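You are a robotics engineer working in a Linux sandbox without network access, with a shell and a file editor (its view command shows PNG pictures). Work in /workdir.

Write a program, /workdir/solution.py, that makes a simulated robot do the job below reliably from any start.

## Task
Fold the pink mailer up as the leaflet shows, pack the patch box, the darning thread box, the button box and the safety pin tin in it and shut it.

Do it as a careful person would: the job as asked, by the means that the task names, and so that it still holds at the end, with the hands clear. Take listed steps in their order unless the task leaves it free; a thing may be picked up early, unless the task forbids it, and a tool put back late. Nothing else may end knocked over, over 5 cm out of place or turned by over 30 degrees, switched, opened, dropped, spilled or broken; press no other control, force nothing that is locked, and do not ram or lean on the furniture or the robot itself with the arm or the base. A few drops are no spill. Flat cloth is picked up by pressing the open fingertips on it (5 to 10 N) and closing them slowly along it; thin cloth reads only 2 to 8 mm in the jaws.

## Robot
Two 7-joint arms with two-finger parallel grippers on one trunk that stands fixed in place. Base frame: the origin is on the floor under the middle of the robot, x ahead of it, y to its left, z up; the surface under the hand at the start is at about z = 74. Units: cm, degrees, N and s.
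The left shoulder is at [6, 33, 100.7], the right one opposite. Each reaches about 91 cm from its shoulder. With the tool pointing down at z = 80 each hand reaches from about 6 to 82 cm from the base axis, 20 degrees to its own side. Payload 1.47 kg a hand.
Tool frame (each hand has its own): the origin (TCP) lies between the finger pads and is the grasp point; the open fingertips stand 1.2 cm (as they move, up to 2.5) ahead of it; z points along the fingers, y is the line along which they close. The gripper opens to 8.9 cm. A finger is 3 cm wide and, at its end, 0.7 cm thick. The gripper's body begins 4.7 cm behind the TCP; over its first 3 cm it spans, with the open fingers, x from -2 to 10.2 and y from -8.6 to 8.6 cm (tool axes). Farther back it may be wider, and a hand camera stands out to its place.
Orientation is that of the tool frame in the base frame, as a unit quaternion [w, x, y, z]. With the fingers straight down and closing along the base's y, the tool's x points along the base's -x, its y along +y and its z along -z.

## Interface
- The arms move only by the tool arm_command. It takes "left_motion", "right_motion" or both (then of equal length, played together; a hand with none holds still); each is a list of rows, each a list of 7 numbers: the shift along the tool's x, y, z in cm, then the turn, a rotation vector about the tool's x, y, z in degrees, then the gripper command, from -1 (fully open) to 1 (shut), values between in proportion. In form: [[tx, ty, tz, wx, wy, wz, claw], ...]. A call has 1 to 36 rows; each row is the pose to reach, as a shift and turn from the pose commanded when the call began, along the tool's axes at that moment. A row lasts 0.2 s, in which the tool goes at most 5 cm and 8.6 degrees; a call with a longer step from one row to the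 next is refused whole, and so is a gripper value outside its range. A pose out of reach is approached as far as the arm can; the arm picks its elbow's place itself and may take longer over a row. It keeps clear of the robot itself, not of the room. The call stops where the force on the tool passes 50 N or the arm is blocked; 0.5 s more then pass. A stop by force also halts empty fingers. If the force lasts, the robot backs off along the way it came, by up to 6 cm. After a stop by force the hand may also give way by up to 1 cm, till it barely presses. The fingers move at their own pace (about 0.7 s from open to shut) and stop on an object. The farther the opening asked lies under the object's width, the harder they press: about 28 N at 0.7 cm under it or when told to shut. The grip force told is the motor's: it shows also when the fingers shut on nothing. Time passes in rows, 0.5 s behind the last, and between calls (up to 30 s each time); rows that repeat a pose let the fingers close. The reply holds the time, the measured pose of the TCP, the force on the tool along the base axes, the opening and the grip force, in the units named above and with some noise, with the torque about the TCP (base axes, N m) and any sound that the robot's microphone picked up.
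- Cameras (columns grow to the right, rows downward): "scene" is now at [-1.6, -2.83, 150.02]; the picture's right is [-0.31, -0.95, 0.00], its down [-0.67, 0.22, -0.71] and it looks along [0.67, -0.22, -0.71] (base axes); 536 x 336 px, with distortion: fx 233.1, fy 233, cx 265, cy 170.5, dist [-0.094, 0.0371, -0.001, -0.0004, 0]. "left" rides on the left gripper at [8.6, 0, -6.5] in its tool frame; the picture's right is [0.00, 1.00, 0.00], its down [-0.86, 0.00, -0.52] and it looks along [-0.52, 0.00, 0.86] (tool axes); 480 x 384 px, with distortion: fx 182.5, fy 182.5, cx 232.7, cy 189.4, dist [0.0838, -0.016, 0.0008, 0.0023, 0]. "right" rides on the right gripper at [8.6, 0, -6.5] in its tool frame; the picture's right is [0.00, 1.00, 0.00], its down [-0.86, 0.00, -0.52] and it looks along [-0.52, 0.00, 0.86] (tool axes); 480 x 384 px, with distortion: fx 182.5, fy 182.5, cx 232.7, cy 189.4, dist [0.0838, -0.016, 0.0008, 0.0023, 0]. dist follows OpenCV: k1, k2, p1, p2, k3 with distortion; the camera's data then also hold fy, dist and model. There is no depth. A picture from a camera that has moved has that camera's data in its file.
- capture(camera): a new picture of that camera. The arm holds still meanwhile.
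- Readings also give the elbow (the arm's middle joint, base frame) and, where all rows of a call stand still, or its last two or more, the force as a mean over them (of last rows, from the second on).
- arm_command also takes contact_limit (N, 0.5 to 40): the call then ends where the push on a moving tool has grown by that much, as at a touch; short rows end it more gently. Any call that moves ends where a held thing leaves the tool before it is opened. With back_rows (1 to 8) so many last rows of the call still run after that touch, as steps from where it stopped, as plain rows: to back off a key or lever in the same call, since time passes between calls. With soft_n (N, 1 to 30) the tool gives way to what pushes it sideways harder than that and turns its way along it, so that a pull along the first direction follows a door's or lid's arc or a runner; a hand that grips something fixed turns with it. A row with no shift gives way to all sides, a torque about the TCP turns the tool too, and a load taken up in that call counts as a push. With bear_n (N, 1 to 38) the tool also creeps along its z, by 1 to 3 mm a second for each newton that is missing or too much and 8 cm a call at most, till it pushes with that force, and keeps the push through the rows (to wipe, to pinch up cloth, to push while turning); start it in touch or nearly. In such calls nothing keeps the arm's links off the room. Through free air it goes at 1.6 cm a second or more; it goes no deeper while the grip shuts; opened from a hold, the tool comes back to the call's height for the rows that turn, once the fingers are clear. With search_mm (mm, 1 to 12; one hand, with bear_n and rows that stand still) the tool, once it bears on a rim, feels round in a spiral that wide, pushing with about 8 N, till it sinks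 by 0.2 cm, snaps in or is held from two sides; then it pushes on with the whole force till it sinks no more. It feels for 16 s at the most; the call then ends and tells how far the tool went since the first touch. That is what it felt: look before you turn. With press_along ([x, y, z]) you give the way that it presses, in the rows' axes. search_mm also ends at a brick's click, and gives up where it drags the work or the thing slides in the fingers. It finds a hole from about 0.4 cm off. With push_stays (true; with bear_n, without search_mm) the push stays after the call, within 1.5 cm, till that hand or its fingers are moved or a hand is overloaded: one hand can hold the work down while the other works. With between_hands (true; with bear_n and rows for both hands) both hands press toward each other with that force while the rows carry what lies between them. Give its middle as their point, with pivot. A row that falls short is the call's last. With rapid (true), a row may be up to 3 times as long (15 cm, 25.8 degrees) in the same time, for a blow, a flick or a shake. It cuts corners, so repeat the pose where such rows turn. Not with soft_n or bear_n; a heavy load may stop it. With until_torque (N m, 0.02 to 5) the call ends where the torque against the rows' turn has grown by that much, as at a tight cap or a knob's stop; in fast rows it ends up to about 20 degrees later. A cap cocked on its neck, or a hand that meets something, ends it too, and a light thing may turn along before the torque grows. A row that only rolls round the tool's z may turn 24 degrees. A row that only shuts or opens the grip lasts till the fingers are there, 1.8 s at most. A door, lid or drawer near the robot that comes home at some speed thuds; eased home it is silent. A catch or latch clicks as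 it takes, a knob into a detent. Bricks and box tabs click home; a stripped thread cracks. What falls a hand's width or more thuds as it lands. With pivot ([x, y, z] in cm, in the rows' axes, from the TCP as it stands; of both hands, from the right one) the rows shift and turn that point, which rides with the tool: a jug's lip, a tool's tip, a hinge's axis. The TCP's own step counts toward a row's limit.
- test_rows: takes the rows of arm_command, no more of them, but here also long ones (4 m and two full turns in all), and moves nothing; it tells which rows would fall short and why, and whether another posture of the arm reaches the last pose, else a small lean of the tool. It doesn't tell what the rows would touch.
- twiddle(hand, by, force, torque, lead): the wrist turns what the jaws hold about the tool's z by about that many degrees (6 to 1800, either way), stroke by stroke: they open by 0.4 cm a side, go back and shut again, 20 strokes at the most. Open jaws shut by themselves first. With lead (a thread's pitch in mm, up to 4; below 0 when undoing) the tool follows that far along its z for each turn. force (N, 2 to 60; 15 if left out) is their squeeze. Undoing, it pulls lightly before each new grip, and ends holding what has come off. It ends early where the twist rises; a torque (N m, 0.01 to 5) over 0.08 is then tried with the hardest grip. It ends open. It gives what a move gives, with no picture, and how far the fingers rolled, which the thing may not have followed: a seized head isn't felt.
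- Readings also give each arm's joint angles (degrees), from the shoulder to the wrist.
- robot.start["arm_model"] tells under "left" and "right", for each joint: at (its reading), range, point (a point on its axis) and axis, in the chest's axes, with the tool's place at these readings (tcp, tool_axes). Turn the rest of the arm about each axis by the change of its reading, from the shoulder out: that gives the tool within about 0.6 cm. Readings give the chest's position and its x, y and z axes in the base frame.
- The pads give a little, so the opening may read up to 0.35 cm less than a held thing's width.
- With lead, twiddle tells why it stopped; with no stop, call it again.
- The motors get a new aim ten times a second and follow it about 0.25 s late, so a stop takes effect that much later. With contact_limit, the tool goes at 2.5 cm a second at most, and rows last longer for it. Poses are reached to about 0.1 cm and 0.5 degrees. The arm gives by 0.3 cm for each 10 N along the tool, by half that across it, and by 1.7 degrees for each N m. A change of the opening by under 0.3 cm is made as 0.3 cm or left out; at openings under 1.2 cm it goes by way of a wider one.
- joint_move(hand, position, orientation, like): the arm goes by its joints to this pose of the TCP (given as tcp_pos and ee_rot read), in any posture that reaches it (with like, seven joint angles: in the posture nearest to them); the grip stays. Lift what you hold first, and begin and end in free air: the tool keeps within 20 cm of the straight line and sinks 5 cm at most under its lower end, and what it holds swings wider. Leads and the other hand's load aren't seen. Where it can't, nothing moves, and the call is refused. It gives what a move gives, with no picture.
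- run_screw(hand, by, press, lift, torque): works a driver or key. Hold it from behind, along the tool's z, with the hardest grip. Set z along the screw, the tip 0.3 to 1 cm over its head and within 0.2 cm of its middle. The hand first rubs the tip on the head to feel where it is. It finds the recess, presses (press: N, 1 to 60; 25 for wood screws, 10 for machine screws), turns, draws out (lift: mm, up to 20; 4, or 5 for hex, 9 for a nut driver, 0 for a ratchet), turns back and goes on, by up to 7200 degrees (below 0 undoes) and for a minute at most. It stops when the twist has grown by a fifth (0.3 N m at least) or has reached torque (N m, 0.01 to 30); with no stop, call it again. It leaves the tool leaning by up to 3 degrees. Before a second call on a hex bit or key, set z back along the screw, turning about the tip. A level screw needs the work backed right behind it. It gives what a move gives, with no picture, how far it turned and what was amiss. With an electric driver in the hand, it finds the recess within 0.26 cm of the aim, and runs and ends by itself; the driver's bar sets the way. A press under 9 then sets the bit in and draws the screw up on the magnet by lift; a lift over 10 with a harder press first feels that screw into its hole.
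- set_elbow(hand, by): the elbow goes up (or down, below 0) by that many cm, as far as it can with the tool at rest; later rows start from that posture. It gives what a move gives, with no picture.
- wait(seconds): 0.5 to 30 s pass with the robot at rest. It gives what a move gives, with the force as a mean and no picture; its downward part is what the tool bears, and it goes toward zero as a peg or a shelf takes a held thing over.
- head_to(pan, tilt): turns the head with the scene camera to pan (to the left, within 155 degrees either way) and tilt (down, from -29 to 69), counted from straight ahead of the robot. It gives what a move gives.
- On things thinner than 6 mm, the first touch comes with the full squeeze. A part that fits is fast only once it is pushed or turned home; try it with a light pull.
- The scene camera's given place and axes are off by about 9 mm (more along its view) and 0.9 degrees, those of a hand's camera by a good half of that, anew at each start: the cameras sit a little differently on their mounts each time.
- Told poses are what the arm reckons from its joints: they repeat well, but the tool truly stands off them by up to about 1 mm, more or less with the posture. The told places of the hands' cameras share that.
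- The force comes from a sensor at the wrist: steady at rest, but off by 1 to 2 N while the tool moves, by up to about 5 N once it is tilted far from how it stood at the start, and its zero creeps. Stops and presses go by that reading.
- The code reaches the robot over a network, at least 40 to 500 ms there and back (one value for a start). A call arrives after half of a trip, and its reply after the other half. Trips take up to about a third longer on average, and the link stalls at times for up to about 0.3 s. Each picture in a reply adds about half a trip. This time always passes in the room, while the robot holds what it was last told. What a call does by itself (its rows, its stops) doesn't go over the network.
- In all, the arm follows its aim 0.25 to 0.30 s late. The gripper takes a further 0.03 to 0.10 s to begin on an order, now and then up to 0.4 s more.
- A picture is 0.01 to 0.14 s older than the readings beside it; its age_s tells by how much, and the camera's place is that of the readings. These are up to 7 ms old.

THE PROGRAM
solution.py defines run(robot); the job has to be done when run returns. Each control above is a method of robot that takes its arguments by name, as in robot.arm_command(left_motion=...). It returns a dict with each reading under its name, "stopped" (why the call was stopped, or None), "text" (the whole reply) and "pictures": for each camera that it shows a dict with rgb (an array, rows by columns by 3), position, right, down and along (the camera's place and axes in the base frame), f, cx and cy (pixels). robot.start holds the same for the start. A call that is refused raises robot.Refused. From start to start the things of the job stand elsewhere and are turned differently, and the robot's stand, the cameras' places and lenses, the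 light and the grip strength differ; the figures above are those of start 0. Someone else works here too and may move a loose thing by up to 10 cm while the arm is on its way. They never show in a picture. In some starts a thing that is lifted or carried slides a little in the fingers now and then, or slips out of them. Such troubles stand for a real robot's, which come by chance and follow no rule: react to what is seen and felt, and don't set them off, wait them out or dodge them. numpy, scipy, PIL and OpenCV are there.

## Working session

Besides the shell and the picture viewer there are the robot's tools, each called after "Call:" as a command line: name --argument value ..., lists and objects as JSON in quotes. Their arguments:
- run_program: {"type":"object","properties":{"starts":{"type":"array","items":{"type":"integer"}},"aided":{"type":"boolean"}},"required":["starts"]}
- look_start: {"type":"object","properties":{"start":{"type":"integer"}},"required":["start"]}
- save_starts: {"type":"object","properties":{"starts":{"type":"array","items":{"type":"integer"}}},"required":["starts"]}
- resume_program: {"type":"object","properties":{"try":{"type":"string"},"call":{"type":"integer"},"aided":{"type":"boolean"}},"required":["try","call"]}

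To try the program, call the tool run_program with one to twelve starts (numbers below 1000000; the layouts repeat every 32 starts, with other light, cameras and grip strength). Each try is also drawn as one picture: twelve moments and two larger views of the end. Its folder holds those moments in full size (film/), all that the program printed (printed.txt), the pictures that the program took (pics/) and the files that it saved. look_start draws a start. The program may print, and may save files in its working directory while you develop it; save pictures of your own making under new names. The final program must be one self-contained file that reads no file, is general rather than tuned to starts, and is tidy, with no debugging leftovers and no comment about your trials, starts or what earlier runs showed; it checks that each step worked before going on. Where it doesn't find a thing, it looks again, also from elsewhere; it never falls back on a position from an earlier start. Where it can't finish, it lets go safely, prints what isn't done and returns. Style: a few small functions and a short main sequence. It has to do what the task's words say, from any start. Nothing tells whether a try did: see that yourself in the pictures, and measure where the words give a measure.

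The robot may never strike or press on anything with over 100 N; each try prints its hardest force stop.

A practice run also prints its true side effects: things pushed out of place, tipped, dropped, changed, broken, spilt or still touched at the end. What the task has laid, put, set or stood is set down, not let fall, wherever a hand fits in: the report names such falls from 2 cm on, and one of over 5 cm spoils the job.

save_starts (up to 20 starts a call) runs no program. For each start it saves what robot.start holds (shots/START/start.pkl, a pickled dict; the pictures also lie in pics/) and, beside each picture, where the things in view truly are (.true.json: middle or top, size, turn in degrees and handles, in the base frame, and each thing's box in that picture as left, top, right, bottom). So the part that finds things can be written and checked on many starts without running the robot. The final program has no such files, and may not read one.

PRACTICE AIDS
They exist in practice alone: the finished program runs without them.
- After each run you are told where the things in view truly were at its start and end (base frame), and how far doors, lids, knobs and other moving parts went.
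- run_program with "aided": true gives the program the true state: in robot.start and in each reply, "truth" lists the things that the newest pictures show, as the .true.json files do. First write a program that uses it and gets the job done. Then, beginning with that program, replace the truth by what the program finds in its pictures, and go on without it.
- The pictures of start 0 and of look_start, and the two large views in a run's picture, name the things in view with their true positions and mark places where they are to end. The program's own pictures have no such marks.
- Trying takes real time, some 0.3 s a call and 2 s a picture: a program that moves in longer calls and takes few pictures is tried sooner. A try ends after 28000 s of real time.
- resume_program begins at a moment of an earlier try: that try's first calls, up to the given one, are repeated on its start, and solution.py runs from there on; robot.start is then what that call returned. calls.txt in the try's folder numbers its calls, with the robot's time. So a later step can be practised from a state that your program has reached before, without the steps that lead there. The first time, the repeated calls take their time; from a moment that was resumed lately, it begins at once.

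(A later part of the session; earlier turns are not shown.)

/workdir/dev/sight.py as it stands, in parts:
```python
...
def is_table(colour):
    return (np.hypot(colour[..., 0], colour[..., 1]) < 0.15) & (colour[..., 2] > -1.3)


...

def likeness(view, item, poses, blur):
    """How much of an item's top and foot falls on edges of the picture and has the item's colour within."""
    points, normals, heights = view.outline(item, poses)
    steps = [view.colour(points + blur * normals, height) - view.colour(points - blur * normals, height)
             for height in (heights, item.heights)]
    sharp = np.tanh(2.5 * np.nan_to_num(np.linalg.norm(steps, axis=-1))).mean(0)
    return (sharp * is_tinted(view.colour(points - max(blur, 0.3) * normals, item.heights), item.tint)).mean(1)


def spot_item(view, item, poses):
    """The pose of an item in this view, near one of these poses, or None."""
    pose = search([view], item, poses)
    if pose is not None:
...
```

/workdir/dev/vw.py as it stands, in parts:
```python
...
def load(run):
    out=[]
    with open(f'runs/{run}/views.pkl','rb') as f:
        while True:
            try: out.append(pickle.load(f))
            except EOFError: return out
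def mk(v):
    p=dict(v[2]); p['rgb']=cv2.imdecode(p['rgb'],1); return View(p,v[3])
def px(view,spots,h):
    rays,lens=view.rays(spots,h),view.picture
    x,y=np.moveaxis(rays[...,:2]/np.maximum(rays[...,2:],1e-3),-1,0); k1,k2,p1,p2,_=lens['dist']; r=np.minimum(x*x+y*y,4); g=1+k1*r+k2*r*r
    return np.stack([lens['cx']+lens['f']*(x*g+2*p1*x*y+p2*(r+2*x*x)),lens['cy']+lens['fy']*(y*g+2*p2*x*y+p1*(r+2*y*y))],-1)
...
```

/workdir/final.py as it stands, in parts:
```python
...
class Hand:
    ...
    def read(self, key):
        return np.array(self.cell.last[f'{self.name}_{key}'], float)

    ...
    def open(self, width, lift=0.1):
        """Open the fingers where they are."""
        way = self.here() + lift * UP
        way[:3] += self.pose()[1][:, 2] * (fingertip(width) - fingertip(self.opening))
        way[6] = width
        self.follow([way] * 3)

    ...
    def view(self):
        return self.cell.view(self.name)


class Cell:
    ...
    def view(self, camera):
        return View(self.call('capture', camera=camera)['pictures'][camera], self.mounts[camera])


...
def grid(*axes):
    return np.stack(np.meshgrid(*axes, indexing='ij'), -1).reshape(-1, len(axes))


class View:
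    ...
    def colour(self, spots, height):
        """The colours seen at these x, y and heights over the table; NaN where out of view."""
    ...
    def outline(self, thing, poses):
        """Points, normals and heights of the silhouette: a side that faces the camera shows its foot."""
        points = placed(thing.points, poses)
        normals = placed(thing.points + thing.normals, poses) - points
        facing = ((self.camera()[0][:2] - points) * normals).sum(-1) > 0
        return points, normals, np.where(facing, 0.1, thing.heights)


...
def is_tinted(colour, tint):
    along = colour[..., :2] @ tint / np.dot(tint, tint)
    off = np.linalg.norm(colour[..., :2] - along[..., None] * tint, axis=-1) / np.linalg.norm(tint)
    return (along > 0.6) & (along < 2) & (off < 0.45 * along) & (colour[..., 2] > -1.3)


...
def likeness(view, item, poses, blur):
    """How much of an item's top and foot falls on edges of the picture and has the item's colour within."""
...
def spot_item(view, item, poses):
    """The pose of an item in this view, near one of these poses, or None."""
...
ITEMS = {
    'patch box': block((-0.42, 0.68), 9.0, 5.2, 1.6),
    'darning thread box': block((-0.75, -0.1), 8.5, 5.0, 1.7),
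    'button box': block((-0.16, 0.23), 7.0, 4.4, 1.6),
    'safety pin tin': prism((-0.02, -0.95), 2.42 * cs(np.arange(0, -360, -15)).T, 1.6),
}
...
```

```bash
cd /workdir; cat dev/dbg.py; cat dev/vi.py; cat dev/sum.py; cat mk.sh; cat tmp/it.py; python3 dev/sum.py 064
```

```text
# ---------------- development helpers ----------------
def dprint(*a,**k):
    with open('log.txt','a') as f: print(*a,file=f)
np.set_printoptions(precision=1, suppress=True, linewidth=200)
_SH={'left':'L','right':'R','front':'f','back':'b','ear':'E','wall':'W','inner':'i','outer':'o','top':'t','lid':'l','wing':'G','tuck':'T','flap':''}
ANG={}
def angles(r):
    a={''.join(_SH[w] for w in t['name'].split()[2:]):t['now'] for t in r.get('truth',[]) if 'now' in t}
    ANG.update(a); return a
def thing(r,name='pink mailer'):
    for t in r.get('truth',[]):
        if t['name']==name: return t
def true_frame(c):
    m=thing(c.last)
    if m: c.frame=np.array([*m['centre'][:2],(m['yaw']+90+180)%360-180])
    return c.frame
def dbg_panels(A):
    g=lambda k:A.get(k,0.)
    def H(p,ax,a):
        T=np.eye(4); R=Rotation.from_rotvec(np.array(ax,float)*a,degrees=True).as_matrix(); p=np.array([*p,.15]); T[:3,:3]=R; T[:3,3]=p-R@p; return T
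    rect=lambda x0,x1,y0,y1:[(x0,y0),(x1,y0),(x1,y1),(x0,y1)]
    P={'base':(np.eye(4),rect(-5.15,5.15,-9.3,9.3))}
    f=H((-5.13,0),(0,1,0),g('fW')); b=H((5.16,0),(0,-1,0),g('bW')); l=b@H((12.88,0),(0,-1,0),g('l'))
    P['fW']=(f,rect(-12.8,-5.13,-9,9)); P['bW']=(b,rect(5.16,12.88,-9,9)); P['l']=(l,rect(12.88,22.84,-8.22,8.22))
    P['T']=(l@H((22.84,0),(0,-1,0),g('T')),[(22.84,-7.75),(28.5,-7.75),(29.85,-6.4),(29.85,6.4),(28.5,7.75),(22.84,7.75)])
    for n,s in (('L',1),('R',-1)):
        m=lambda q,sx=1:[(sx*x,s*y) for x,y in q]; ax=(s,0,0)
        ear=[(5.45,9),(12.65,9),(12.55,11.2),(11.1,13.7),(5.45,13.7)]
        P[n+'fE']=(f@H((0,9*s),ax,g(n+'fE')),m(ear,-1)); P[n+'bE']=(b@H((0,9*s),ax,g(n+'bE')),m(ear))
        P[n+'G']=(l@H((0,8.22*s),ax,g(n+'lG')),m([(13.1,8.22),(13.3,9.6),(14.3,11.7),(16,13.8),(18,15.2),(19.8,14.5),(21.2,11.6),(22.3,8.22)]))
        o=H((0,9.32*s),ax,g(n+'oW')); t=o@H((0,17.02*s),ax,g(n+'Wt')); i=t@H((0,17.7*s),ax,g(n+'iW'))
        P[n+'oW']=(o,m(rect(-5.3,5.3,9.32,17.02))); P[n+'iW']=(i,m([(-4.9,17.7),(4.9,17.7),(4.6,25.3),(-4.6,25.3)]))
    return P
def dbg_grip(w):
    t=fingertip(w); out={}
    def box(x0,x1,y0,y1,z0,z1,s=.8):
        g=np.meshgrid(*[np.linspace(a,b,max(2,int(abs(b-a)/s)+1)) for a,b in ((x0,x1),(y0,y1),(z0,z1))]); return np.stack(g,-1).reshape(-1,3)
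    both=lambda p:np.vstack([p,p*[1,-1,1]])
    out['tip']=both(box(-1.5,1.5,w/2,w/2+.6,t-1.1,t-.05,.3))
    out['finger']=both(box(-1.4,1.4,w/2,w/2+1.15,t-4,t-1.2,.4))
    k=5+.41*w
    out['knuckle']=both(np.vstack([box(-1.5,1.5,w/2+1,w/2+2.5,t-5.7,t-5.2,.6),box(-1.6,1.6,1,k,-5,-3.8,.6)]))
    out['body']=box(-3.7,3.7,-4.6,4.6,-12,-6,1.2); out['palm']=box(-2,2,-4,4,-6,-4.7,1.)
    out['conn']=box(-5.8,-3.7,-1.5,1.5,-12.2,-8.3,1.); out['cam']=box(3.7,11,-2.1,2.1,-10,-6.6,1.)
    out['wrist']=box(-4,4,-4,4,-28,-12,2.)
    return out
def dbg_near(c,h,A=None,lim=.45,way=None):
    place,axes=h.pose() if way is None else tool_pose(way); w=float(h.read('width')) if way is None else way[6]
    Q=turn('z',c.frame[2]); M=np.array([*c.frame[:2],TABLE]); res=[]
    pan=dbg_panels(ANG if A is None else A)
    for gn,p in dbg_grip(max(w,0)).items():
        q=(p@axes.T+place-M)@Q
        if gn!='tip' and q[:,2].min()<lim: res.append(f'{gn}-table{q[:,2].min():.1f}')
        for pn,(T,poly) in pan.items():
            u=(q-T[:3,3])@T[:3,:3]; v=u[abs(u[:,2]-.15)<lim+.3]
            if not len(v): continue
            poly=np.array(poly); e=np.roll(poly,-1,0)-poly; n=np.c_[e[:,1],-e[:,0]]/np.linalg.norm(e,axis=1)[:,None]
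            if (n[0]@(poly.mean(0)-poly[0]))>0: n=-n
            d=np.hypot(np.maximum(((v[:,None,:2]-poly)*n).sum(-1).max(1),0),np.maximum(abs(v[:,2]-.15)-.15,0)).min()
            if d<lim: res.append(f'{gn}-{pn}{d:.1f}')
    return res
def dbg_hands(pa,wa,pb,wb):
    from scipy.spatial import cKDTree
    P=[np.vstack(list(dbg_grip(max(w,0)).values()))@p[1].T+p[0] for p,w in ((pa,wa),(pb,wb))]
    return cKDTree(P[0]).query(P[1][::3],distance_upper_bound=4)[0].min()
_last={}
import sys,pickle
def caller():
    f=sys._getframe(1); names=[]
    while f:
        n=f.f_code.co_name
        if n in ('attempt','run'): break
        if n not in ('_dcall','call','follow','go','bear','_dview','view','wait','log','caller','<listcomp>','<genexpr>','_dspot','_dspoti','_dpink','_dsteps'): names.append(n)
        f=f.f_back
    return '<'.join(names[:2])
def log(c,tag='',h=None,full=False):
    r=c.last; A=angles(r); m=thing(r); Q=turn('z',c.frame[2]); s=f'#{c.n} {tag}'
    for k in ([h] if h else []):
        s+=f" {k.name[0].upper()}{(Q.T@(k.here()[:3]-[*c.frame[:2],TABLE]))} F{Q.T@k.read('contact_force')}"
        if k.read('gripper_force')>5 and k.read('width')>.1: s+=f" w{k.read('width'):.2f}"
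    s+=' '+' '.join(f'{k}={v:.0f}' for k,v in sorted(A.items()) if (abs(v-_last.get(k,0))>1.5 or full and abs(v)>1.5))
    _last.update({k:v for k,v in A.items() if abs(v-_last.get(k,0))>1.5})
    if m:
        d=np.r_[Q[:2,:2].T@(m['centre'][:2]-c.frame[:2]),(m['yaw']+90-c.frame[2]+180)%360-180]
        if abs(d[:2]).max()>.25 or abs(d[2])>1.4 or m['tilt']>1: s+=f" dM{d} tilt{m['tilt']}"
    if h and h.read('gripper_force')>5 and h.read('width')>3.5 and 'pack' in tag:
        for k in [c.item]:
            t=thing(r,k)
            if t:
                y=h.here()[5]-180; s+=f" held{turn('z',-y)@(t['centre']-h.here()[:3])} yaw{(t['yaw']-y+90)%180-90:.0f} tilt{t.get('tilt')} t{r['clock']:.1f}"; break
    dprint(s)
_call=Cell.call; Cell.n=0
def _dcall(c,control,**a):
    r=_call(c,control,**a); c.n+=1; angles(r)
    for h in c.hands:
        if f'{h.name}_motion' in a and not r['stopped']: h.opening=(1-a[f'{h.name}_motion'][-1][6])*4.45
    with open('trace.txt','a') as f: f.write(repr((c.n,control,[(h.here().round(1).tolist(),r[h.name+'_joint angles'],r[h.name+'_elbow']) for h in (c.left,c.right)],dict(ANG),caller()))+'\n')
    ex=[x for x in r['text'].split('head pan, tilt')[-1].split('\n')[1:] if x and not x.startswith(('stops so far','Pictures','truth','hardest press'))]
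    ex+=[l for l in r['text'].split('head pan, tilt')[0].split('\n') if 'reach' in l or 'sound' in l or 'hear' in l]
    ex=[x.replace('; the commanded pose is now the measured one','') for x in ex if 'as much as was asked' not in x]
    if control!='capture': log(c,caller()+(' JM' if control=='joint_move' else ''),c.left if 'left_motion' in a else c.right if 'right_motion' in a else None)
    if ex and control!='capture': dprint(f'  !{c.n} {caller()}',' | '.join(ex)[:220],flush=True)
    return r
Cell.call=_dcall
_steps=Hand.steps
def _dsteps(h,ways,speed):
    out=_steps(h,ways,speed); o=h.other
    if out and np.linalg.norm(np.array(out)[:,:3]-o.here()[:3],axis=1).min()<35:
        d=min(dbg_hands(tool_pose(w),w[6],o.pose(),float(o.read('width'))) for w in out[::max(1,len(out)//8)]+[out[-1]])
        if d<.8: dprint(f'  !{h.cell.n+1} HANDS {d:.1f} {caller()}')
    return out
Hand.steps=_dsteps
_spot=spot
def _dspot(views,what,poses):
    pose=_spot(views,what,poses); c=_cell[0]; name=next((k for k,v in ITEMS.items() if v is what),'pink mailer'); t=thing(c.last,name); e=''
    if pose is None: dprint(f'  see#{c.n} {name[:4]} NONE {caller()}'); return
    if t:
        e=pose-[*t['centre'][:2],t['yaw']+90*(name[1]=='i')]; e[2]=wrapped(e[2]) if name[1]=='i' else (e[2]+90)%180-90
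        e=np.array2string(e,precision=2)
    ag=fit(views,what,pose)[1]
    dprint(f'  see#{c.n} {name[:4]} {pose} err{e} share {ag.any(0).mean():.2f} {caller()}')
    return pose
spot=_dspot
_spoti=spot_item
def _dspoti(view,what,poses):
    pose=_spoti(view,what,poses); c=_cell[0]; name=next(k for k,v in ITEMS.items() if v is what); t=thing(c.last,name); e=''
    if pose is None: dprint(f'  see#{c.n} {name[:4]} NONE {caller()}'); return
    if t:
        e=pose-[*t['centre'][:2],t['yaw']]; e[2]=((e[2]+90)%180-90)*(name[0]!='s'); e=np.array2string(e,precision=2)
    dprint(f'  see#{c.n} {name[:4]} {pose} err{e} share {likeness(view,what,pose[None],.12)[0]:.2f} {caller()}')
    return pose
spot_item=_dspoti
_pink=pink_at
def _dpink(c,*a):
    v=_pink(c,*a); dprint(f'  pink#{c.n} {v:.2f} {caller()}'); return v
pink_at=_dpink
_fit=fit
def _dfit(views,what,pose,mounts=()):
    r=_fit(views,what,pose,mounts)
    if mounts: dprint('  mounts',*mounts,np.array2string(r[1].mean(1),precision=2))
    return r
fit=_dfit
_cell=[]; _init=Cell.__init__
def _dinit(c,robot): _init(c,robot); _cell[:]=[c]
Cell.__init__=_dinit
_view=Cell.view
def _dview(c,camera):
    v=_view(c,camera)
    with open('views.pkl','ab') as f: pickle.dump((c.n,camera,{**v.picture,'rgb':cv2.imencode('.png',v.picture['rgb'])[1]},v.mount.copy(),c.frame.copy(),c.last.get('truth'),caller()),f)
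    return v
Cell.view=_dview
_attempt=attempt
def attempt(c,name,*a):
    c.item=a[-1]
    dprint(f'>> {c.n} {name} | frame={c.frame.round(2).tolist()} mounts={[m.round(2).tolist() for m in c.mounts.values()][:2]}'); ok=_attempt(c,name,*a)
    dprint(f'== {c.n} {name} {ok}',' '.join(f'{k}={v:.0f}' for k,v in sorted(ANG.items()) if abs(v)>1.5)); return ok
_check=check
def check(cond,trouble):
    if not cond: dprint(f'  FAIL#{_cell[0].n} {trouble}')
    _check(cond,trouble)
def resumed(robot,frame=None,openings=None,outline=None,mounts=None):
    c=Cell(robot)
    for h,o in zip(c.hands,openings or (None,None)):
        if o is not None: h.opening=o
    if frame is None: true_frame(c)
    else: c.frame=np.array(frame,float)
    if outline is not None: c.outline=outline
    if outline is BOX or outline is HALF_BOX: c.lookout=BEFORE_BOX
    for k,m in zip(('left','right'),mounts or ()): c.mounts[k][:]=m
    return c
# usage: vi.py run:item:n ... : crops of saved views with found edges
import sys; A=sys.argv[1:]; __name__='m'
exec(open('dev/vw.py').read())
ims=[]
for a in A:
    run,it,n=a.split(':'); name=next(k for k in ITEMS if k.startswith(it)); sh=ITEMS[name]
    v=next(v for v in load(run) if v[0]==int(n)); w=mk(v); t=next(t for t in v[5] if t['name']==name); t=np.array([*t['centre'][:2],t['yaw']])
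    p=spot([w],sh,t+grid(range(-12,13),range(-12,13),range(0,180,10))); im=w.picture['rgb'][...,::-1].copy()
    c0=px(w,t[None,:2],0.8)[0].astype(int); S=70; im=cv2.copyMakeBorder(im,S,S,S,S,0)[c0[1]:c0[1]+2*S,c0[0]:c0[0]+2*S]; im=cv2.resize(im,None,fx=2.5,fy=2.5,interpolation=cv2.INTER_CUBIC)
    to=lambda q:tuple(((q-c0+S+.5)*2.5).round().astype(int).tolist())
    P,N,H=w.outline(sh,t)
    for q in px(w,P,H): cv2.circle(im,to(q),1,(255,0,0),-1)
    if p is not None:
        P,N,H=w.outline(sh,p); ag=fit([w],sh,p)[1][0]
        for q,g in zip(px(w,P,H),ag): cv2.circle(im,to(q),1,(0,255,0) if g else (0,0,255),-1)
    cv2.putText(im,a[-12:],(5,15),0,.5,(0,255,255)); ims.append(im)
while len(ims)%3: ims.append(ims[0]*0)
cv2.imwrite('tmp/m.png',np.vstack([np.hstack(ims[i:i+3]) for i in range(0,len(ims),3)]))
import sys,glob,re,numpy as np
for d in sorted(glob.glob(f'runs/{sys.argv[1]}*')):
    L=open(d+'/log.txt').read().split('\n'); T=[eval(l) for l in open(d+'/trace.txt')]
    e=max(T[4:],key=lambda t:-t[2][1][2][1]); print('=====',d[5:],'calls',len(T),'R elbow',e[2][1][2][1],e[0],e[4])
    for l in L:
        m=re.search(r'err\[(.*)\] share (\S+)',l)
        big=m and (abs(np.array(m[1].split(),float))>[.45,.45,2 if 'safe' not in l else 999]).any()
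        m2=re.search(r'share (\S+)',l)
        if 'see#1 ' in l or 'survey' in l and 'see#' in l and 'NONE' not in l: continue
        if l.startswith('  FAIL') or 'NONE' in l or big or (m2 and float(m2[1])<(.42 if 'pink' in l else .58)) or (l.startswith('  !') and 'left the tool' not in l and 'click' not in l) or ('pack' in l and 'left the tool' in l and 'rise' not in l): print(l[:150])
    print('latch',sum('press_tabs' in l and not l.startswith('  ') for l in L)//4,'pink',' '.join(l.split()[1] for l in L if l.startswith('  pink')))
    z=[l for l in L if l.startswith("==")][-1]; print(" ".join(w for w in z.split() if "=" not in w[1:] or w=="==" or abs(float(w.split("=")[1])-90)>4.5))
cat dev/core.py dev/sight.py dev/lay.py dev/steps.py dev/main.py > final.py; cat final.py dev/dbg.py dev/t.py > solution.py; python3 -m py_compile solution.py
import sys,time; __name__='m'
exec(open('dev/vw.py').read())
np.set_printoptions(precision=2,suppress=True,linewidth=200)
_si=spot_item; _l=likeness; S=[0]
def likeness(*a):
    r=_l(*a); S[0]=r.max(); return r
def spot_item(*a):
    S[0]=0; q=_si(*a); return (np.array([0,0,0]) if q is None else q),S[0]
R={}; F={}
for run in sys.argv[1:]:
  for d in sorted(glob.glob(f'runs/{run}*')):
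    log=open(d+'/log.txt').read(); V={v[0]:v for v in load(d[5:])}
    for n,it,who in re.findall(r'see#(\d+) (patc|darn|butt|safe) .* (\w+)<',log):
        v=V[int(n)]; name=next(k for k in ITEMS if k.startswith(it)); sh=ITEMS[name]; w=mk(v)
        t=next((t for t in v[5] if t['name']==name),None)
        if not t: continue
        t=np.array([*t['centre'][:2],t['yaw']])
        t0=time.process_time(); q,s=spot_item(w,sh,ON_TABLE if who=='find_item' else t+[.4,-.3,3]+grid(range(-12,13),range(-12,13),range(0,180,10)))
        e=turn('z',-t[2])@(q-t); e[2]=(e[2]+90)%180-90 if it!='safe' else 0
        R.setdefault((it,who),[]).append((e,s,d[5:],n,round(time.process_time()-t0,1)))
        if who=='find_item':
            for k,o in ITEMS.items():
                q,s=spot_item(w,o,ON_TABLE); t=next((t for t in v[5] if t['name']==k),None)
                if q is not None and (not t or np.linalg.norm(q[:2]-t['centre'][:2])>2): F.setdefault(k,[]).append((round(float(s),2),d[5:],n,q.round().tolist()))
for k,v in sorted(R.items()):
    E=np.array([x[0] for x in v]); print(k,len(v),'max',abs(E).max(0),'rms',np.sqrt((E**2).mean(0)),'score',np.sort([x[1] for x in v])[:3],min(v,key=lambda x:x[1])[2:4],max(x[4] for x in v))
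for k,v in F.items(): print(k,sorted(v,key=lambda x:-x[0])[:3])
===== 064_start38 calls 296 R elbow -38.32 287 park<let_go
  see#267 darn NONE pick_up<pack
  FAIL#267 it is not where it was
  see#276 darn NONE pick_up<pack
  FAIL#276 it is not where it was
  see#285 darn NONE pick_up<pack
  FAIL#285 it is not where it was
  see#294 darn NONE pick_up<pack
  FAIL#294 it is not where it was
latch 5 pink 1.00 0.00 0.00 0.00 0.00 0.00 0.00
== 296 pack the darning thread box False
===== 064_start40 calls 393 R elbow -37.81 213 park<locate
latch 2 pink 1.00 0.00 0.00 0.00 0.00 0.00 0.00 0.00 0.00 0.00 0.00 0.00
== 393 shut the lid True
===== 064_start42 calls 463 R elbow -36.11 21 survey<lay_square
  !56 push_blank<lay_square left hand out of reach, approached as far as the arm can: row 10 (row 10: the arm is stretched; short by 0.8 cm and 1.0 de
  FAIL#56 the left hand fell short
  !58 rise<let_go left hand out of reach, approached as far as the arm can: row 2 (row 2: the arm is stretched; short by 1.0 cm and 0.0 degrees)
  FAIL#58 the left hand fell short
  !60 rise<park left hand out of reach, approached as far as the arm can: row 1 (row 1: the arm is stretched; short by 2.3 cm and 0.0 degrees)
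  FAIL#60 the left hand fell short
  !61 rise<let_go left hand out of reach, approached as far as the arm can: row 1 (row 1: the arm is stretched; short by 1.3 cm and 0.0 degrees)
  FAIL#61 the left hand fell short
  !63 rise<park left hand out of reach, approached as far as the arm can: row 1 (row 1: the arm is stretched; short by 2.3 cm and 0.0 degrees)
  see#320 darn [ 51.3 -31.4 152. ] err[0.11 0.01 0.  ] share 0.51 pick_up<pack
latch 2 pink 1.00 0.00 0.00 0.00 0.00 0.00 0.00 0.00 0.00 0.00 0.00 0.00
== 463 shut the lid True
===== 064_start43 calls 390 R elbow -37.22 156 park<locate
  see#5 pink NONE locate<survey
latch 2 pink 1.00 0.00 0.00 0.00 0.00 0.00 0.00 0.00 0.00 0.00 0.00 0.00
== 390 shut the lid True
===== 064_start44 calls 495 R elbow -39.92 255 fold_ear<fold_ears
  !109 push_blank<lay_square left hand out of reach, approached as far as the arm can: row 11 (row 11: the arm is stretched; short by 0.4 cm and 1.0 d
  !110 rise<park left hand out of reach, approached as far as the arm can: row 2 (row 2: the arm is stretched; short by 1.2 cm and 0.0 degrees)
  FAIL#110 the left hand fell short
  !112 rise<let_go left hand out of reach, approached as far as the arm can: row 1 (row 1: the arm is stretched; short by 1.1 cm and 0.0 degrees)
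  FAIL#112 the left hand fell short
  !114 rise<park left hand out of reach, approached as far as the arm can: row 1 (row 1: the arm is stretched; short by 2.1 cm and 0.0 degrees)
  FAIL#114 the left hand fell short
  !115 rise<let_go left hand out of reach, approached as far as the arm can: row 1 (row 1: the arm is stretched; short by 2.0 cm and 0.0 degrees)
  FAIL#115 the left hand fell short
  !117 rise<park left hand out of reach, approached as far as the arm can: row 1 (row 1: the arm is stretched; short by 2.4 cm and 0.0 degrees)
latch 2 pink 1.00 0.00 0.00 0.00 0.00 0.00 0.00 0.00 0.00 0.00 0.00 0.00
== 495 shut the lid True
===== 064_start45 calls 221 R elbow -37.8 59 survey<lay_square
  !33 push_blank<lay_square right hand out of reach, approached as far as the arm can: row 13 (row 13: the arm is stretched; short by 0.4 cm and 1.0 d
  !34 rise<park right hand out of reach, approached as far as the arm can: row 2 (row 2: the arm is stretched; short by 2.2 cm and 0.0 degrees)
  FAIL#34 the right hand fell short
  !35 rise<let_go right hand out of reach, approached as far as the arm can: row 1 (row 1: the arm is stretched; short by 1.2 cm and 0.0 degrees)
  FAIL#35 the right hand fell short
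  !37 rise<park right hand out of reach, approached as far as the arm can: row 1 (row 1: the arm is stretched; short by 1.2 cm and 0.0 degrees)
  FAIL#37 the right hand fell short
  !38 rise<let_go right hand out of reach, approached as far as the arm can: row 1 (row 1: the arm is stretched; short by 2.1 cm and 0.0 degrees)
  FAIL#38 the right hand fell short
  !40 rise<park right hand out of reach, approached as far as the arm can: row 1 (row 1: the arm is stretched; short by 2.4 cm and 0.0 degrees)
  !133 start_creases stopped in row 3 (right hand): the force on the tool passed its limit at 50 N (the readings are from after the stop)
  FAIL#133 stopped in row 3 (right hand): the force on the tool passed its limit at 50 N (the readings are from after the stop); the commanded pose is
  !148 HANDS 0.6 lift_front_edge<start_creases
  !153 HANDS 0.7 lift_front_edge<start_creases
  !158 HANDS 0.6 lift_front_edge<start_creases
  !176 HANDS 0.8 lift_front_edge<start_creases
  !181 HANDS 0.8 lift_front_edge<start_creases
  !204 HANDS 0.7 lift_front_edge<start_creases
  !214 HANDS 0.8 lift_front_edge<start_creases
latch 0 pink 
== 221 start the front and back creases False bW=4 fW=28
```

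```bash
cd /workdir; cat dev/vw.py; cat > dev/vi.py <<'EOF'
# usage: vi.py run:item:n ... : crops of saved views with found outline
import sys; A=sys.argv[1:]; __name__='m'
exec(open('dev/vw.py').read())
ims=[]
for a in A:
    run,it,n=a.split(':'); name=next(k for k in ITEMS if k.startswith(it)); sh=ITEMS[name]
    v=next(v for v in load(run) if v[0]==int(n)); w=mk(v); t=next(t for t in v[5] if t['name']==name); t=np.array([*t['centre'][:2],t['yaw']])
    p=spot_item(w,sh,t+grid(range(-12,13),range(-12,13),range(0,180,10))); im=w.picture['rgb'][...,::-1].copy()
    c0=px(w,t[None,:2],0.8)[0].astype(int); S=100; im=cv2.copyMakeBorder(im,S,S,S,S,0)[c0[1]:c0[1]+2*S,c0[0]:c0[0]+2*S]; im=cv2.resize(im,None,fx=2,fy=2,interpolation=cv2.INTER_CUBIC)
    to=lambda q:tuple(((q-c0+S+.5)*2).round().astype(int).tolist())
    P,N,H=w.outline(sh,t)
    for q in px(w,P,H): cv2.circle(im,to(q),1,(255,0,0),-1)
    col=w.colour(P-.35*N,sh.heights); al=col[:,:2]@sh.tint/(sh.tint@sh.tint)
    print(a,'true likeness',likeness(w,sh,t[None],.12),'along',np.nanpercentile(al,[10,50,90]).round(2),'col',np.nanmedian(col,0).round(2),'tinted',is_tinted(col,sh.tint).mean().round(2))
    if p is not None:
        P,N,H=w.outline(sh,p)
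        for q in px(w,P,H): cv2.circle(im,to(q),1,(0,255,0),-1)
    cv2.putText(im,a[-12:],(5,15),0,.5,(0,255,255)); ims.append(im)
while len(ims)%3: ims.append(ims[0]*0)
cv2.imwrite('tmp/m.png',np.vstack([np.hstack(ims[i:i+3]) for i in range(0,len(ims),3)]))
EOF
grep -n "see#" runs/064_start38/log.txt | tail -22; python3 dev/vi.py 064_start38:da:267 064_start38:da:265 064_start42:da:320
```

```text
# usage: vw.py run n [n...] : montage of saved views with outline at true pose
import sys,pickle,glob
exec(open('final.py').read())
def load(run):
    out=[]
    with open(f'runs/{run}/views.pkl','rb') as f:
        while True:
            try: out.append(pickle.load(f))
            except EOFError: return out
def mk(v):
    p=dict(v[2]); p['rgb']=cv2.imdecode(p['rgb'],1); return View(p,v[3])
def px(view,spots,h):
    rays,lens=view.rays(spots,h),view.picture
    x,y=np.moveaxis(rays[...,:2]/np.maximum(rays[...,2:],1e-3),-1,0); k1,k2,p1,p2,_=lens['dist']; r=np.minimum(x*x+y*y,4); g=1+k1*r+k2*r*r
    return np.stack([lens['cx']+lens['f']*(x*g+2*p1*x*y+p2*(r+2*x*x)),lens['cy']+lens['fy']*(y*g+2*p2*x*y+p1*(r+2*y*y))],-1)
def truth(v):
    m=next((t for t in v[5] or [] if t['name']=='pink mailer'),None)
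    return np.array([*m['centre'][:2],wrapped(m['yaw']+90)]) if m else v[4]
if __name__=='__main__':
    V=load(sys.argv[1]); sh=globals()[sys.argv[2]]; ims=[]
    for n in sys.argv[3:]:
        v=next(v for v in V if v[0]==int(n)); w=mk(v); im=w.picture['rgb'][...,::-1].copy(); t=truth(v)
        P,N,H=w.outline(sh,t); ag=fit([w],sh,t)[1][0]
        for p,a in zip(px(w,P,H),ag): cv2.circle(im,tuple(int(round(q)) for q in p),1,(0,255,0) if a else (255,0,0),-1)
        cv2.putText(im,f'{n} {v[1]}',(5,15),0,.5,(0,255,255)); ims.append(cv2.resize(im,(480,384)))
    while len(ims)%2: ims.append(ims[0]*0)
    cv2.imwrite('tmp/m.png',np.vstack([np.hstack(ims[i:i+2]) for i in range(0,len(ims),2)]))
92:  see#94 pink [ 46.1 -10.9   0.8] err[ 0.11  0.13 -0.17] share 0.96 locate<look
112:  see#110 pink [ 46.2 -10.9   0.5] err[0.06 0.12 0.53] share 0.97 locate<look
137:  see#132 pink [ 46.3 -10.6   1. ] err[ 0.09  0.26 -0.01] share 0.92 locate<look
161:  see#154 pink [ 46.5 -10.8   1.4] err[ 0.07 -0.05  0.37] share 0.95 locate<look
218:  see#208 pink [ 46.5 -10.9   1.7] err[ 0.02  0.06 -0.31] share 0.88 locate<look
250:  see#238 pink [ 46.6 -10.7   1. ] err[0.08 0.07 0.03] share 0.97 locate<look
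254:  see#240 patc [62.  20.5 78. ] err[-0.01 -0.02  0.  ] share 0.83 find_item<pack
257:  see#243 patc [62.1 20.5 78. ] err[0.08 0.03 0.  ] share 0.87 pick_up<pack
259:  see#245 patc [62.  20.5 78.2] err[-0.01 -0.01  0.2 ] share 0.73 pick_up<pack
261:  see#247 patc [62.  20.5 78.2] err[0.   0.01 0.2 ] share 0.86 pick_up<pack
275:  see#262 pink [ 46.6 -10.7   1.2] err[0.11 0.07 0.16] share 1.00 locate<look
279:  see#264 darn [ 51.6 -51.6 148.8] err[ 0.1   0.26 -0.15] share 0.66 find_item<pack
282:  see#267 darn NONE pick_up<pack
286:  see#271 pink [ 46.6 -10.7   1.1] err[0.1  0.06 0.06] share 0.98 locate<look
288:  see#273 darn [ 51.6 -51.7 148.8] err[ 0.1   0.22 -0.15] share 0.66 find_item<pack
291:  see#276 darn NONE pick_up<pack
295:  see#280 pink [ 46.6 -10.7   1. ] err[0.1  0.06 0.01] share 0.98 locate<look
297:  see#282 darn [ 51.6 -51.7 148.8] err[ 0.1   0.17 -0.15] share 0.67 find_item<pack
300:  see#285 darn NONE pick_up<pack
304:  see#289 pink [ 46.6 -10.7   1.1] err[0.11 0.06 0.09] share 0.98 locate<look
306:  see#291 darn [ 51.6 -51.7 148.8] err[ 0.1   0.18 -0.15] share 0.67 find_item<pack
309:  see#294 darn NONE pick_up<pack
064_start38:da:267 true likeness [0.3308554] along [0.27 0.59 0.88] col [-0.45  0.09  0.22] tinted 0.48Traceback (most recent call last):
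  File "/workdir/dev/vi.py", line 7, in <module>
    v=next(v for v in load(run) if v[0]==int(n)); w=mk(v); t=next(t for t in v[5] if t['name']==name); t=np.array([*t['centre'][:2],t['yaw']])
StopIteration
```

View /workdir/tmp/m.png

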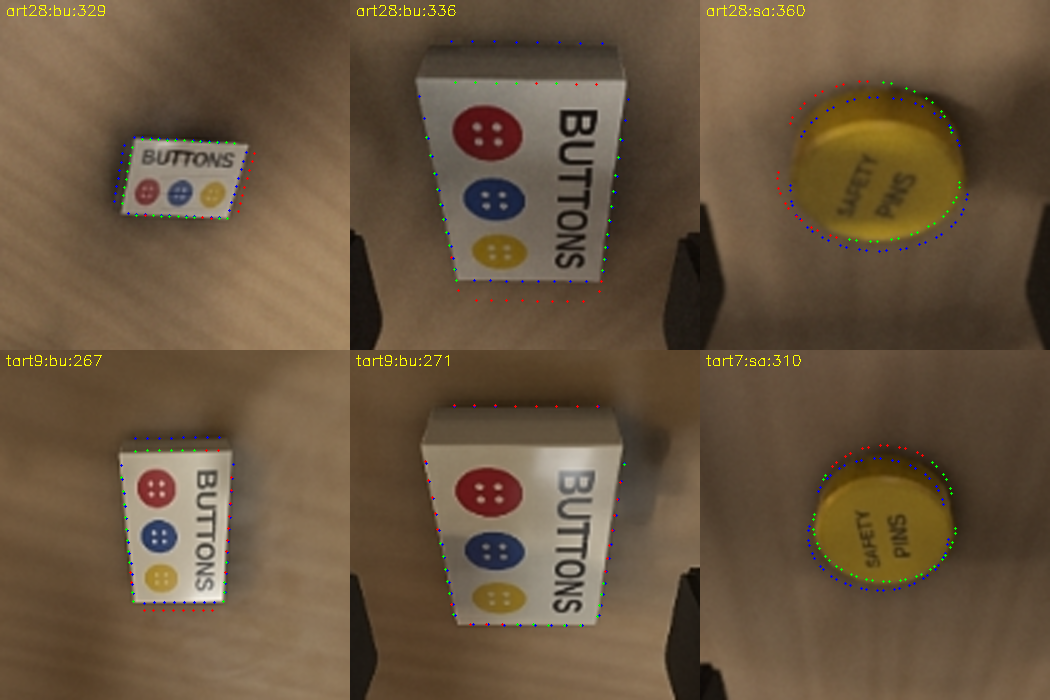

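```bash
cd /workdir; python3 dev/vi.py 064_start38:da:267 064_start38:da:264 064_start42:da:320
```

```text
064_start38:da:267 true likeness [0.3308554] along [0.27 0.59 0.88] col [-0.45  0.09  0.22] tinted 0.48
064_start38:da:264 true likeness [0.53346026] along [0.74 0.92 1.23] col [-0.68 -0.19 -0.28] tinted 0.96
064_start42:da:320 true likeness [0.48464897] along [0.4  0.77 1.02] col [-0.59 -0.    0.24] tinted 0.67
```

View /workdir/tmp/m.png

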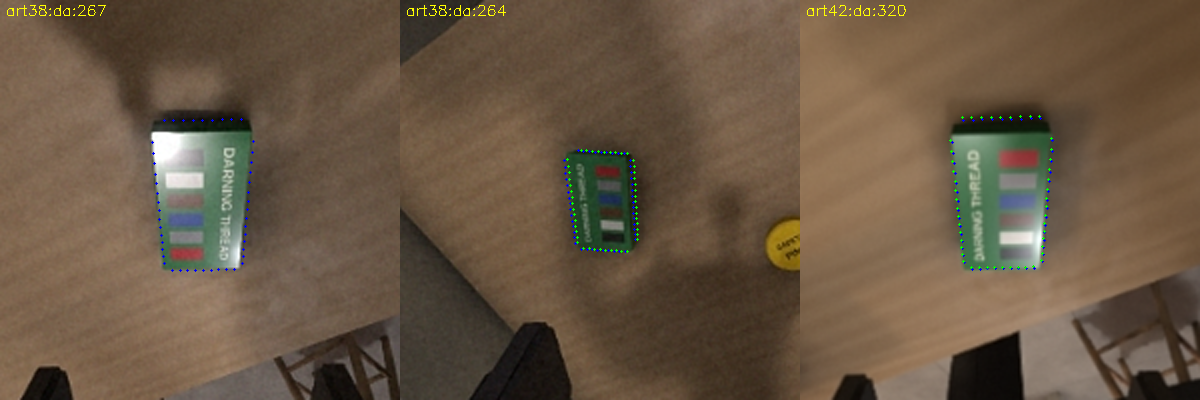

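```bash
cd /workdir; python3 tmp/it.py 058 060 062 064 2>&1 | tail -14; python3 - <<'EOF'
import re
s=open('dev/sight.py').read()
old=s[s.index("def likeness"):s.index("def spot_item")]
new='''def likeness(view, item, poses, blur):
    """How much of an item's top and foot falls on edges of the picture and has its colour, or glare, within."""
    points, normals, heights = view.outline(item, poses)
    steps = [view.colour(points + blur * normals, height) - view.colour(points - blur * normals, height)
             for height in (heights, item.heights)]
    sharp = np.tanh(2.5 * np.nan_to_num(np.linalg.norm(steps, axis=-1))).mean(0)
    within = view.colour(points - max(blur, 0.3) * normals, item.heights)
    glare = (within[..., 2] > 0.15) & ~is_table(within) & (within[..., 0] < 0)
    return (sharp * np.maximum(is_tinted(within, item.tint), 0.8 * glare)).mean(1)


'''
open('dev/sight.py','w').write(s.replace(old,new))
EOF
sh mk.sh; echo; python3 tmp/it.py 058 060 062 064 2>&1 | tail -14
```

```text
('butt', 'find_item') 15 max [0.19 0.17 0.85] rms [0.11 0.11 0.42] score [0.67 0.69 0.7 ] ('062_start36', '280') 0.4
('butt', 'pick_up') 47 max [0.29 0.18 0.95] rms [0.13 0.08 0.37] score [0.62 0.63 0.66] ('060_start9', '271') 0.3
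('darn', 'find_item') 19 max [0.29 0.28 0.6 ] rms [0.14 0.15 0.31] score [0.66 0.66 0.66] ('064_start38', '273') 0.4
('darn', 'pick_up') 50 max [70.87 17.96 31.  ] rms [21.77  5.11  9.63] score [0.28 0.28 0.29] ('064_start38', '285') 0.3
('patc', 'find_item') 15 max [0.2  0.24 1.2 ] rms [0.11 0.1  0.47] score [0.65 0.7  0.7 ] ('064_start44', '324') 0.4
('patc', 'pick_up') 45 max [0.3  0.16 1.  ] rms [0.12 0.09 0.43] score [0.57 0.61 0.7 ] ('062_start36', '239') 0.4
('safe', 'find_item') 14 max [0.33 0.26 0.  ] rms [0.15 0.13 0.  ] score [0.69 0.72 0.73] ('064_start40', '295') 0.3
('safe', 'pick_up') 43 max [0.51 0.44 0.  ] rms [0.17 0.2  0.  ] score [0.64 0.7  0.72] ('062_start33', '365') 0.3
darning thread box [(0.1, '062_start34', '250', [0, 0, 0]), (0.08, '062_start32', '288', [0, 0, 0]), (0.07, '062_start36', '280', [0, 0, 0])]
safety pin tin [(0.1, '060_start26', '283', [0, 0, 0]), (0.09, '060_start26', '235', [0, 0, 0]), (0.09, '060_start9', '216', [0, 0, 0])]
patch box [(0.08, '060_start26', '259', [0, 0, 0]), (0.08, '060_start26', '283', [0, 0, 0]), (0.08, '060_start9', '264', [0, 0, 0])]
button box [(0.34, '062_start32', '288', [0, 0, 0]), (0.33, '062_start35', '302', [0, 0, 0]), (0.32, '062_start36', '256', [0, 0, 0])]

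('butt', 'find_item') 15 max [0.19 0.19 0.75] rms [0.12 0.11 0.4 ] score [0.67 0.69 0.7 ] ('062_start36', '280') 0.5
('butt', 'pick_up') 47 max [0.29 0.17 1.05] rms [0.12 0.08 0.36] score [0.63 0.66 0.67] ('058_start7', '288') 0.3
('darn', 'find_item') 19 max [0.29 0.28 0.75] rms [0.14 0.15 0.35] score [0.66 0.66 0.66] ('064_start38', '273') 0.4
('darn', 'pick_up') 50 max [70.87 17.96 31.  ] rms [17.36  4.4   7.6 ] score [0.32 0.32 0.33] ('064_start38', '285') 0.3
('patc', 'find_item') 15 max [0.2  0.24 1.2 ] rms [0.11 0.1  0.46] score [0.65 0.7  0.7 ] ('064_start44', '324') 0.4
('patc', 'pick_up') 45 max [0.3  0.16 1.  ] rms [0.12 0.09 0.43] score [0.74 0.75 0.78] ('064_start40', '220') 0.4
('safe', 'find_item') 14 max [0.33 0.26 0.  ] rms [0.15 0.13 0.  ] score [0.69 0.72 0.73] ('064_start40', '295') 0.4
('safe', 'pick_up') 43 max [0.51 0.44 0.  ] rms [0.17 0.2  0.  ] score [0.64 0.7  0.72] ('062_start33', '365') 0.3
darning thread box [(0.13, '058_start7', '305', [0, 0, 0]), (0.1, '062_start34', '250', [0, 0, 0]), (0.08, '062_start32', '288', [0, 0, 0])]
safety pin tin [(0.4, '062_start33', '265', [0, 0, 0]), (0.4, '064_start38', '240', [0, 0, 0]), (0.4, '064_start44', '324', [0, 0, 0])]
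patch box [(0.28, '062_start33', '334', [0, 0, 0]), (0.27, '064_start43', '268', [0, 0, 0]), (0.27, '064_start44', '372', [0, 0, 0])]
button box [(0.34, '062_start32', '288', [0, 0, 0]), (0.33, '062_start35', '302', [0, 0, 0]), (0.32, '062_start36', '256', [0, 0, 0])]
```

```bash
cd /workdir; sed -n '/fold and latch the left/,/== .*latch the left/p' runs/064_start38/log.txt | cut -c1-170
```

```text
>> 154 fold and latch the left side | frame=[46.47, -10.75, 1.37] mounts=[[-0.23, 0.01, 0.22, -0.87, 0.57, -1.0], [0.35, -0.14, -0.16, -0.15, -0.19, 0.54]]
#155 pinch_front<fold_side R[-5.6 -4.3 13.9] F[ 0.2 -0.8 -0.4] 
#156 pinch_front<fold_side R[-5.1 -4.3  5. ] F[ 0.1 -0.6 -0.2] 
#157 pinch_front<fold_side R[-5.1 -4.3  5.1] F[ 0.8 -0.2  2.2] w0.28 
#158 press<pinch_front R[-5.1 -4.3  5.1] F[-1.2 -0.5  6.1] w0.28 
#159 press<pinch_front R[-5.1 -4.3  5.1] F[0.3 0.5 6.7] w0.28 
#160 fold_side R[-5.2 -5.4  5.9] F[0.  1.2 5.2] w0.31 RoW=11 dM[ 0.  -0.2  0.6] tilt11
#161 fold_side L[-1.  27.2  3.3] F[-0.  -0.5  0.3]  dM[ 0.  -0.2 -0.4] tilt11
#162 fold_side L[-1.  21.6  5.5] F[ 0.3  0.1 -0.2] LWt=5 LiW=4 LoW=8 dM[ 0.  -0.2 -0.4] tilt11
#163 fold_side R[-5.1 -4.5  5.1] F[-0.2 -2.4  5.2] w0.28 LWt=8 LiW=7 LoW=25 RoW=0
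#164 press<fold_side R[-5.1 -4.5  5.1] F[-0.6 -3.4  7.1] w0.28 
#165 press<fold_side R[-5.1 -4.6  5.1] F[-0.2  2.   7. ] w0.28 
#166 fold_side L[-1.1 10.9 13.4] F[-0.2  0.2 -0.2] LWt=6 LfE=89 LiW=5 LoW=84 dM[ 0.  -0.3 -0.4] tilt0
#167 fold_side L[-0.9  6.6  8.3] F[ 0.4 -0.   0.8] LWt=82 LbE=89 LiW=11 LoW=89 dM[ 0.  -0.3 -0.4] tilt0
#168 latch_side<fold_side L[-0.3  7.2  3.7] F[ 0.1 -1.2  0.5] LWt=98 LiW=40 dM[ 0.  -0.3 -0.4] tilt0
#169 latch_side<fold_side L[-0.4  8.2  3.7] F[-0.3 -6.6 -0.3] w2.29 LiW=66
#170 latch_side<fold_side L[-0.4  8.6  3.8] F[-1.1 -7.7 -0.2] w1.89 LWt=83 LiW=85
#171 latch_side<fold_side L[-0.3  9.   3.9] F[-1.2 -7.3  1.9] w0.93 LWt=70 LiW=110
#172 latch_side<fold_side 
#173 press_tabs<latch_side L[-0.2  9.5  3.7] F[-0.9 -3.1 -1.2] LWt=77 LiW=103
#174 press_tabs<latch_side L[-0.3  9.1  2.2] F[ 0.1 -0.2 -0.2] LWt=81 LiW=98
  !174 press_tabs<latch_side heard: click
#175 press_tabs<latch_side L[-0.2  8.9  1.5] F[-2.8  2.2 11.8] LWt=89 LiW=90 LoW=90
#176 open<press_tabs L[-0.2  9.   1.6] F[-1.3  0.2  3.7] bW=89
#177 latch_side<fold_side L[-0.3  8.6  2.3] F[ 0.1 -0.3 -0.2] 
#178 latch_side<fold_side L[-0.3  8.7  2.6] F[-0.1 -0.1 -0.4] 
#179 latch_side<fold_side L[-0.4  8.8  2.7] F[-0.3 -5.4 -0.2] w0.96 
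#180 latch_side<fold_side 
#181 press_tabs<latch_side L[-0.2  9.2  2.7] F[ 0.2 -1.1 -0.2] LiW=92
#182 press_tabs<latch_side L[-0.3  9.1  2.2] F[-0.1 -0.3 -0.3] LWt=88
#183 press_tabs<latch_side L[-0.3  8.8  1.5] F[-2.1  0.9 10.3] LWt=90 LiW=90
#184 open<press_tabs L[-0.2  8.9  1.6] F[0.2 0.2 3.2] 
#185 latch_side<fold_side L[-0.3  8.6  2.1] F[-0.  -0.7 -0.4] 
#186 latch_side<fold_side L[-0.3  8.7  2.3] F[ 0.3 -0.1 -0.2] 
#187 latch_side<fold_side L[-0.4  8.8  2.4] F[-0.2 -4.9 -0.2] w0.96 
#188 latch_side<fold_side 
#189 press_tabs<latch_side L[-0.2  9.3  2.4] F[-0.3 -1.1 -0.1] LWt=88 LiW=92
#190 press_tabs<latch_side L[-0.3  9.   2.2] F[-0.1  0.   0. ] 
#191 press_tabs<latch_side L[-0.3  8.8  1.5] F[-2.9  3.3 12. ] LWt=90 LiW=90
#192 open<press_tabs L[-0.3  8.9  1.6] F[0.2 0.3 3.4] 
#193 latch_side<fold_side L[-0.4  8.6  1.7] F[ 0.3 -0.2  0. ] 
#194 latch_side<fold_side L[-0.3  8.7  2. ] F[ 0.1 -0.3 -0.2] 
#195 latch_side<fold_side L[-0.4  8.8  2.1] F[-1.7 -2.7  1.5] w0.96 
#196 latch_side<fold_side 
#197 press_tabs<latch_side L[-0.2  9.2  2.1] F[ 0.1 -0.4 -0.2] 
#198 press_tabs<latch_side L[-0.3  9.   2.1] F[ 0.2 -0.4 -0.2] 
#199 press_tabs<latch_side L[-0.3  8.8  1.4] F[-4.3  4.  11.6] 
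#200 open<press_tabs L[-0.3  9.   1.6] F[-0.7  0.3  2.6] 
#201 rise<fold_side L[-0.3  9.  13.9] F[-0.1 -0.2 -0.1] 
#202 fold_side L[-3.  20.  15.9] F[ 0.2 -0.3 -0.4] 
#203 open<fold_side R[-5.2 -4.8  4.9] F[ 0.2 -0.3 -0.4] 
#204 park<locate JM 
#205 rise<park R[-5.2 -4.8 14. ] F[-0.1 -0.4 -0.6] 
#206 park<locate JM 
  see#208 pink [ 46.5 -10.9   1.7] err[ 0.02  0.06 -0.31] share 0.88 locate<look
== 208 fold and latch the left side True LWt=91 LbE=90 LfE=90 LiW=89 LoW=90 RbE=84 RfE=86 bW=89 fW=90
```

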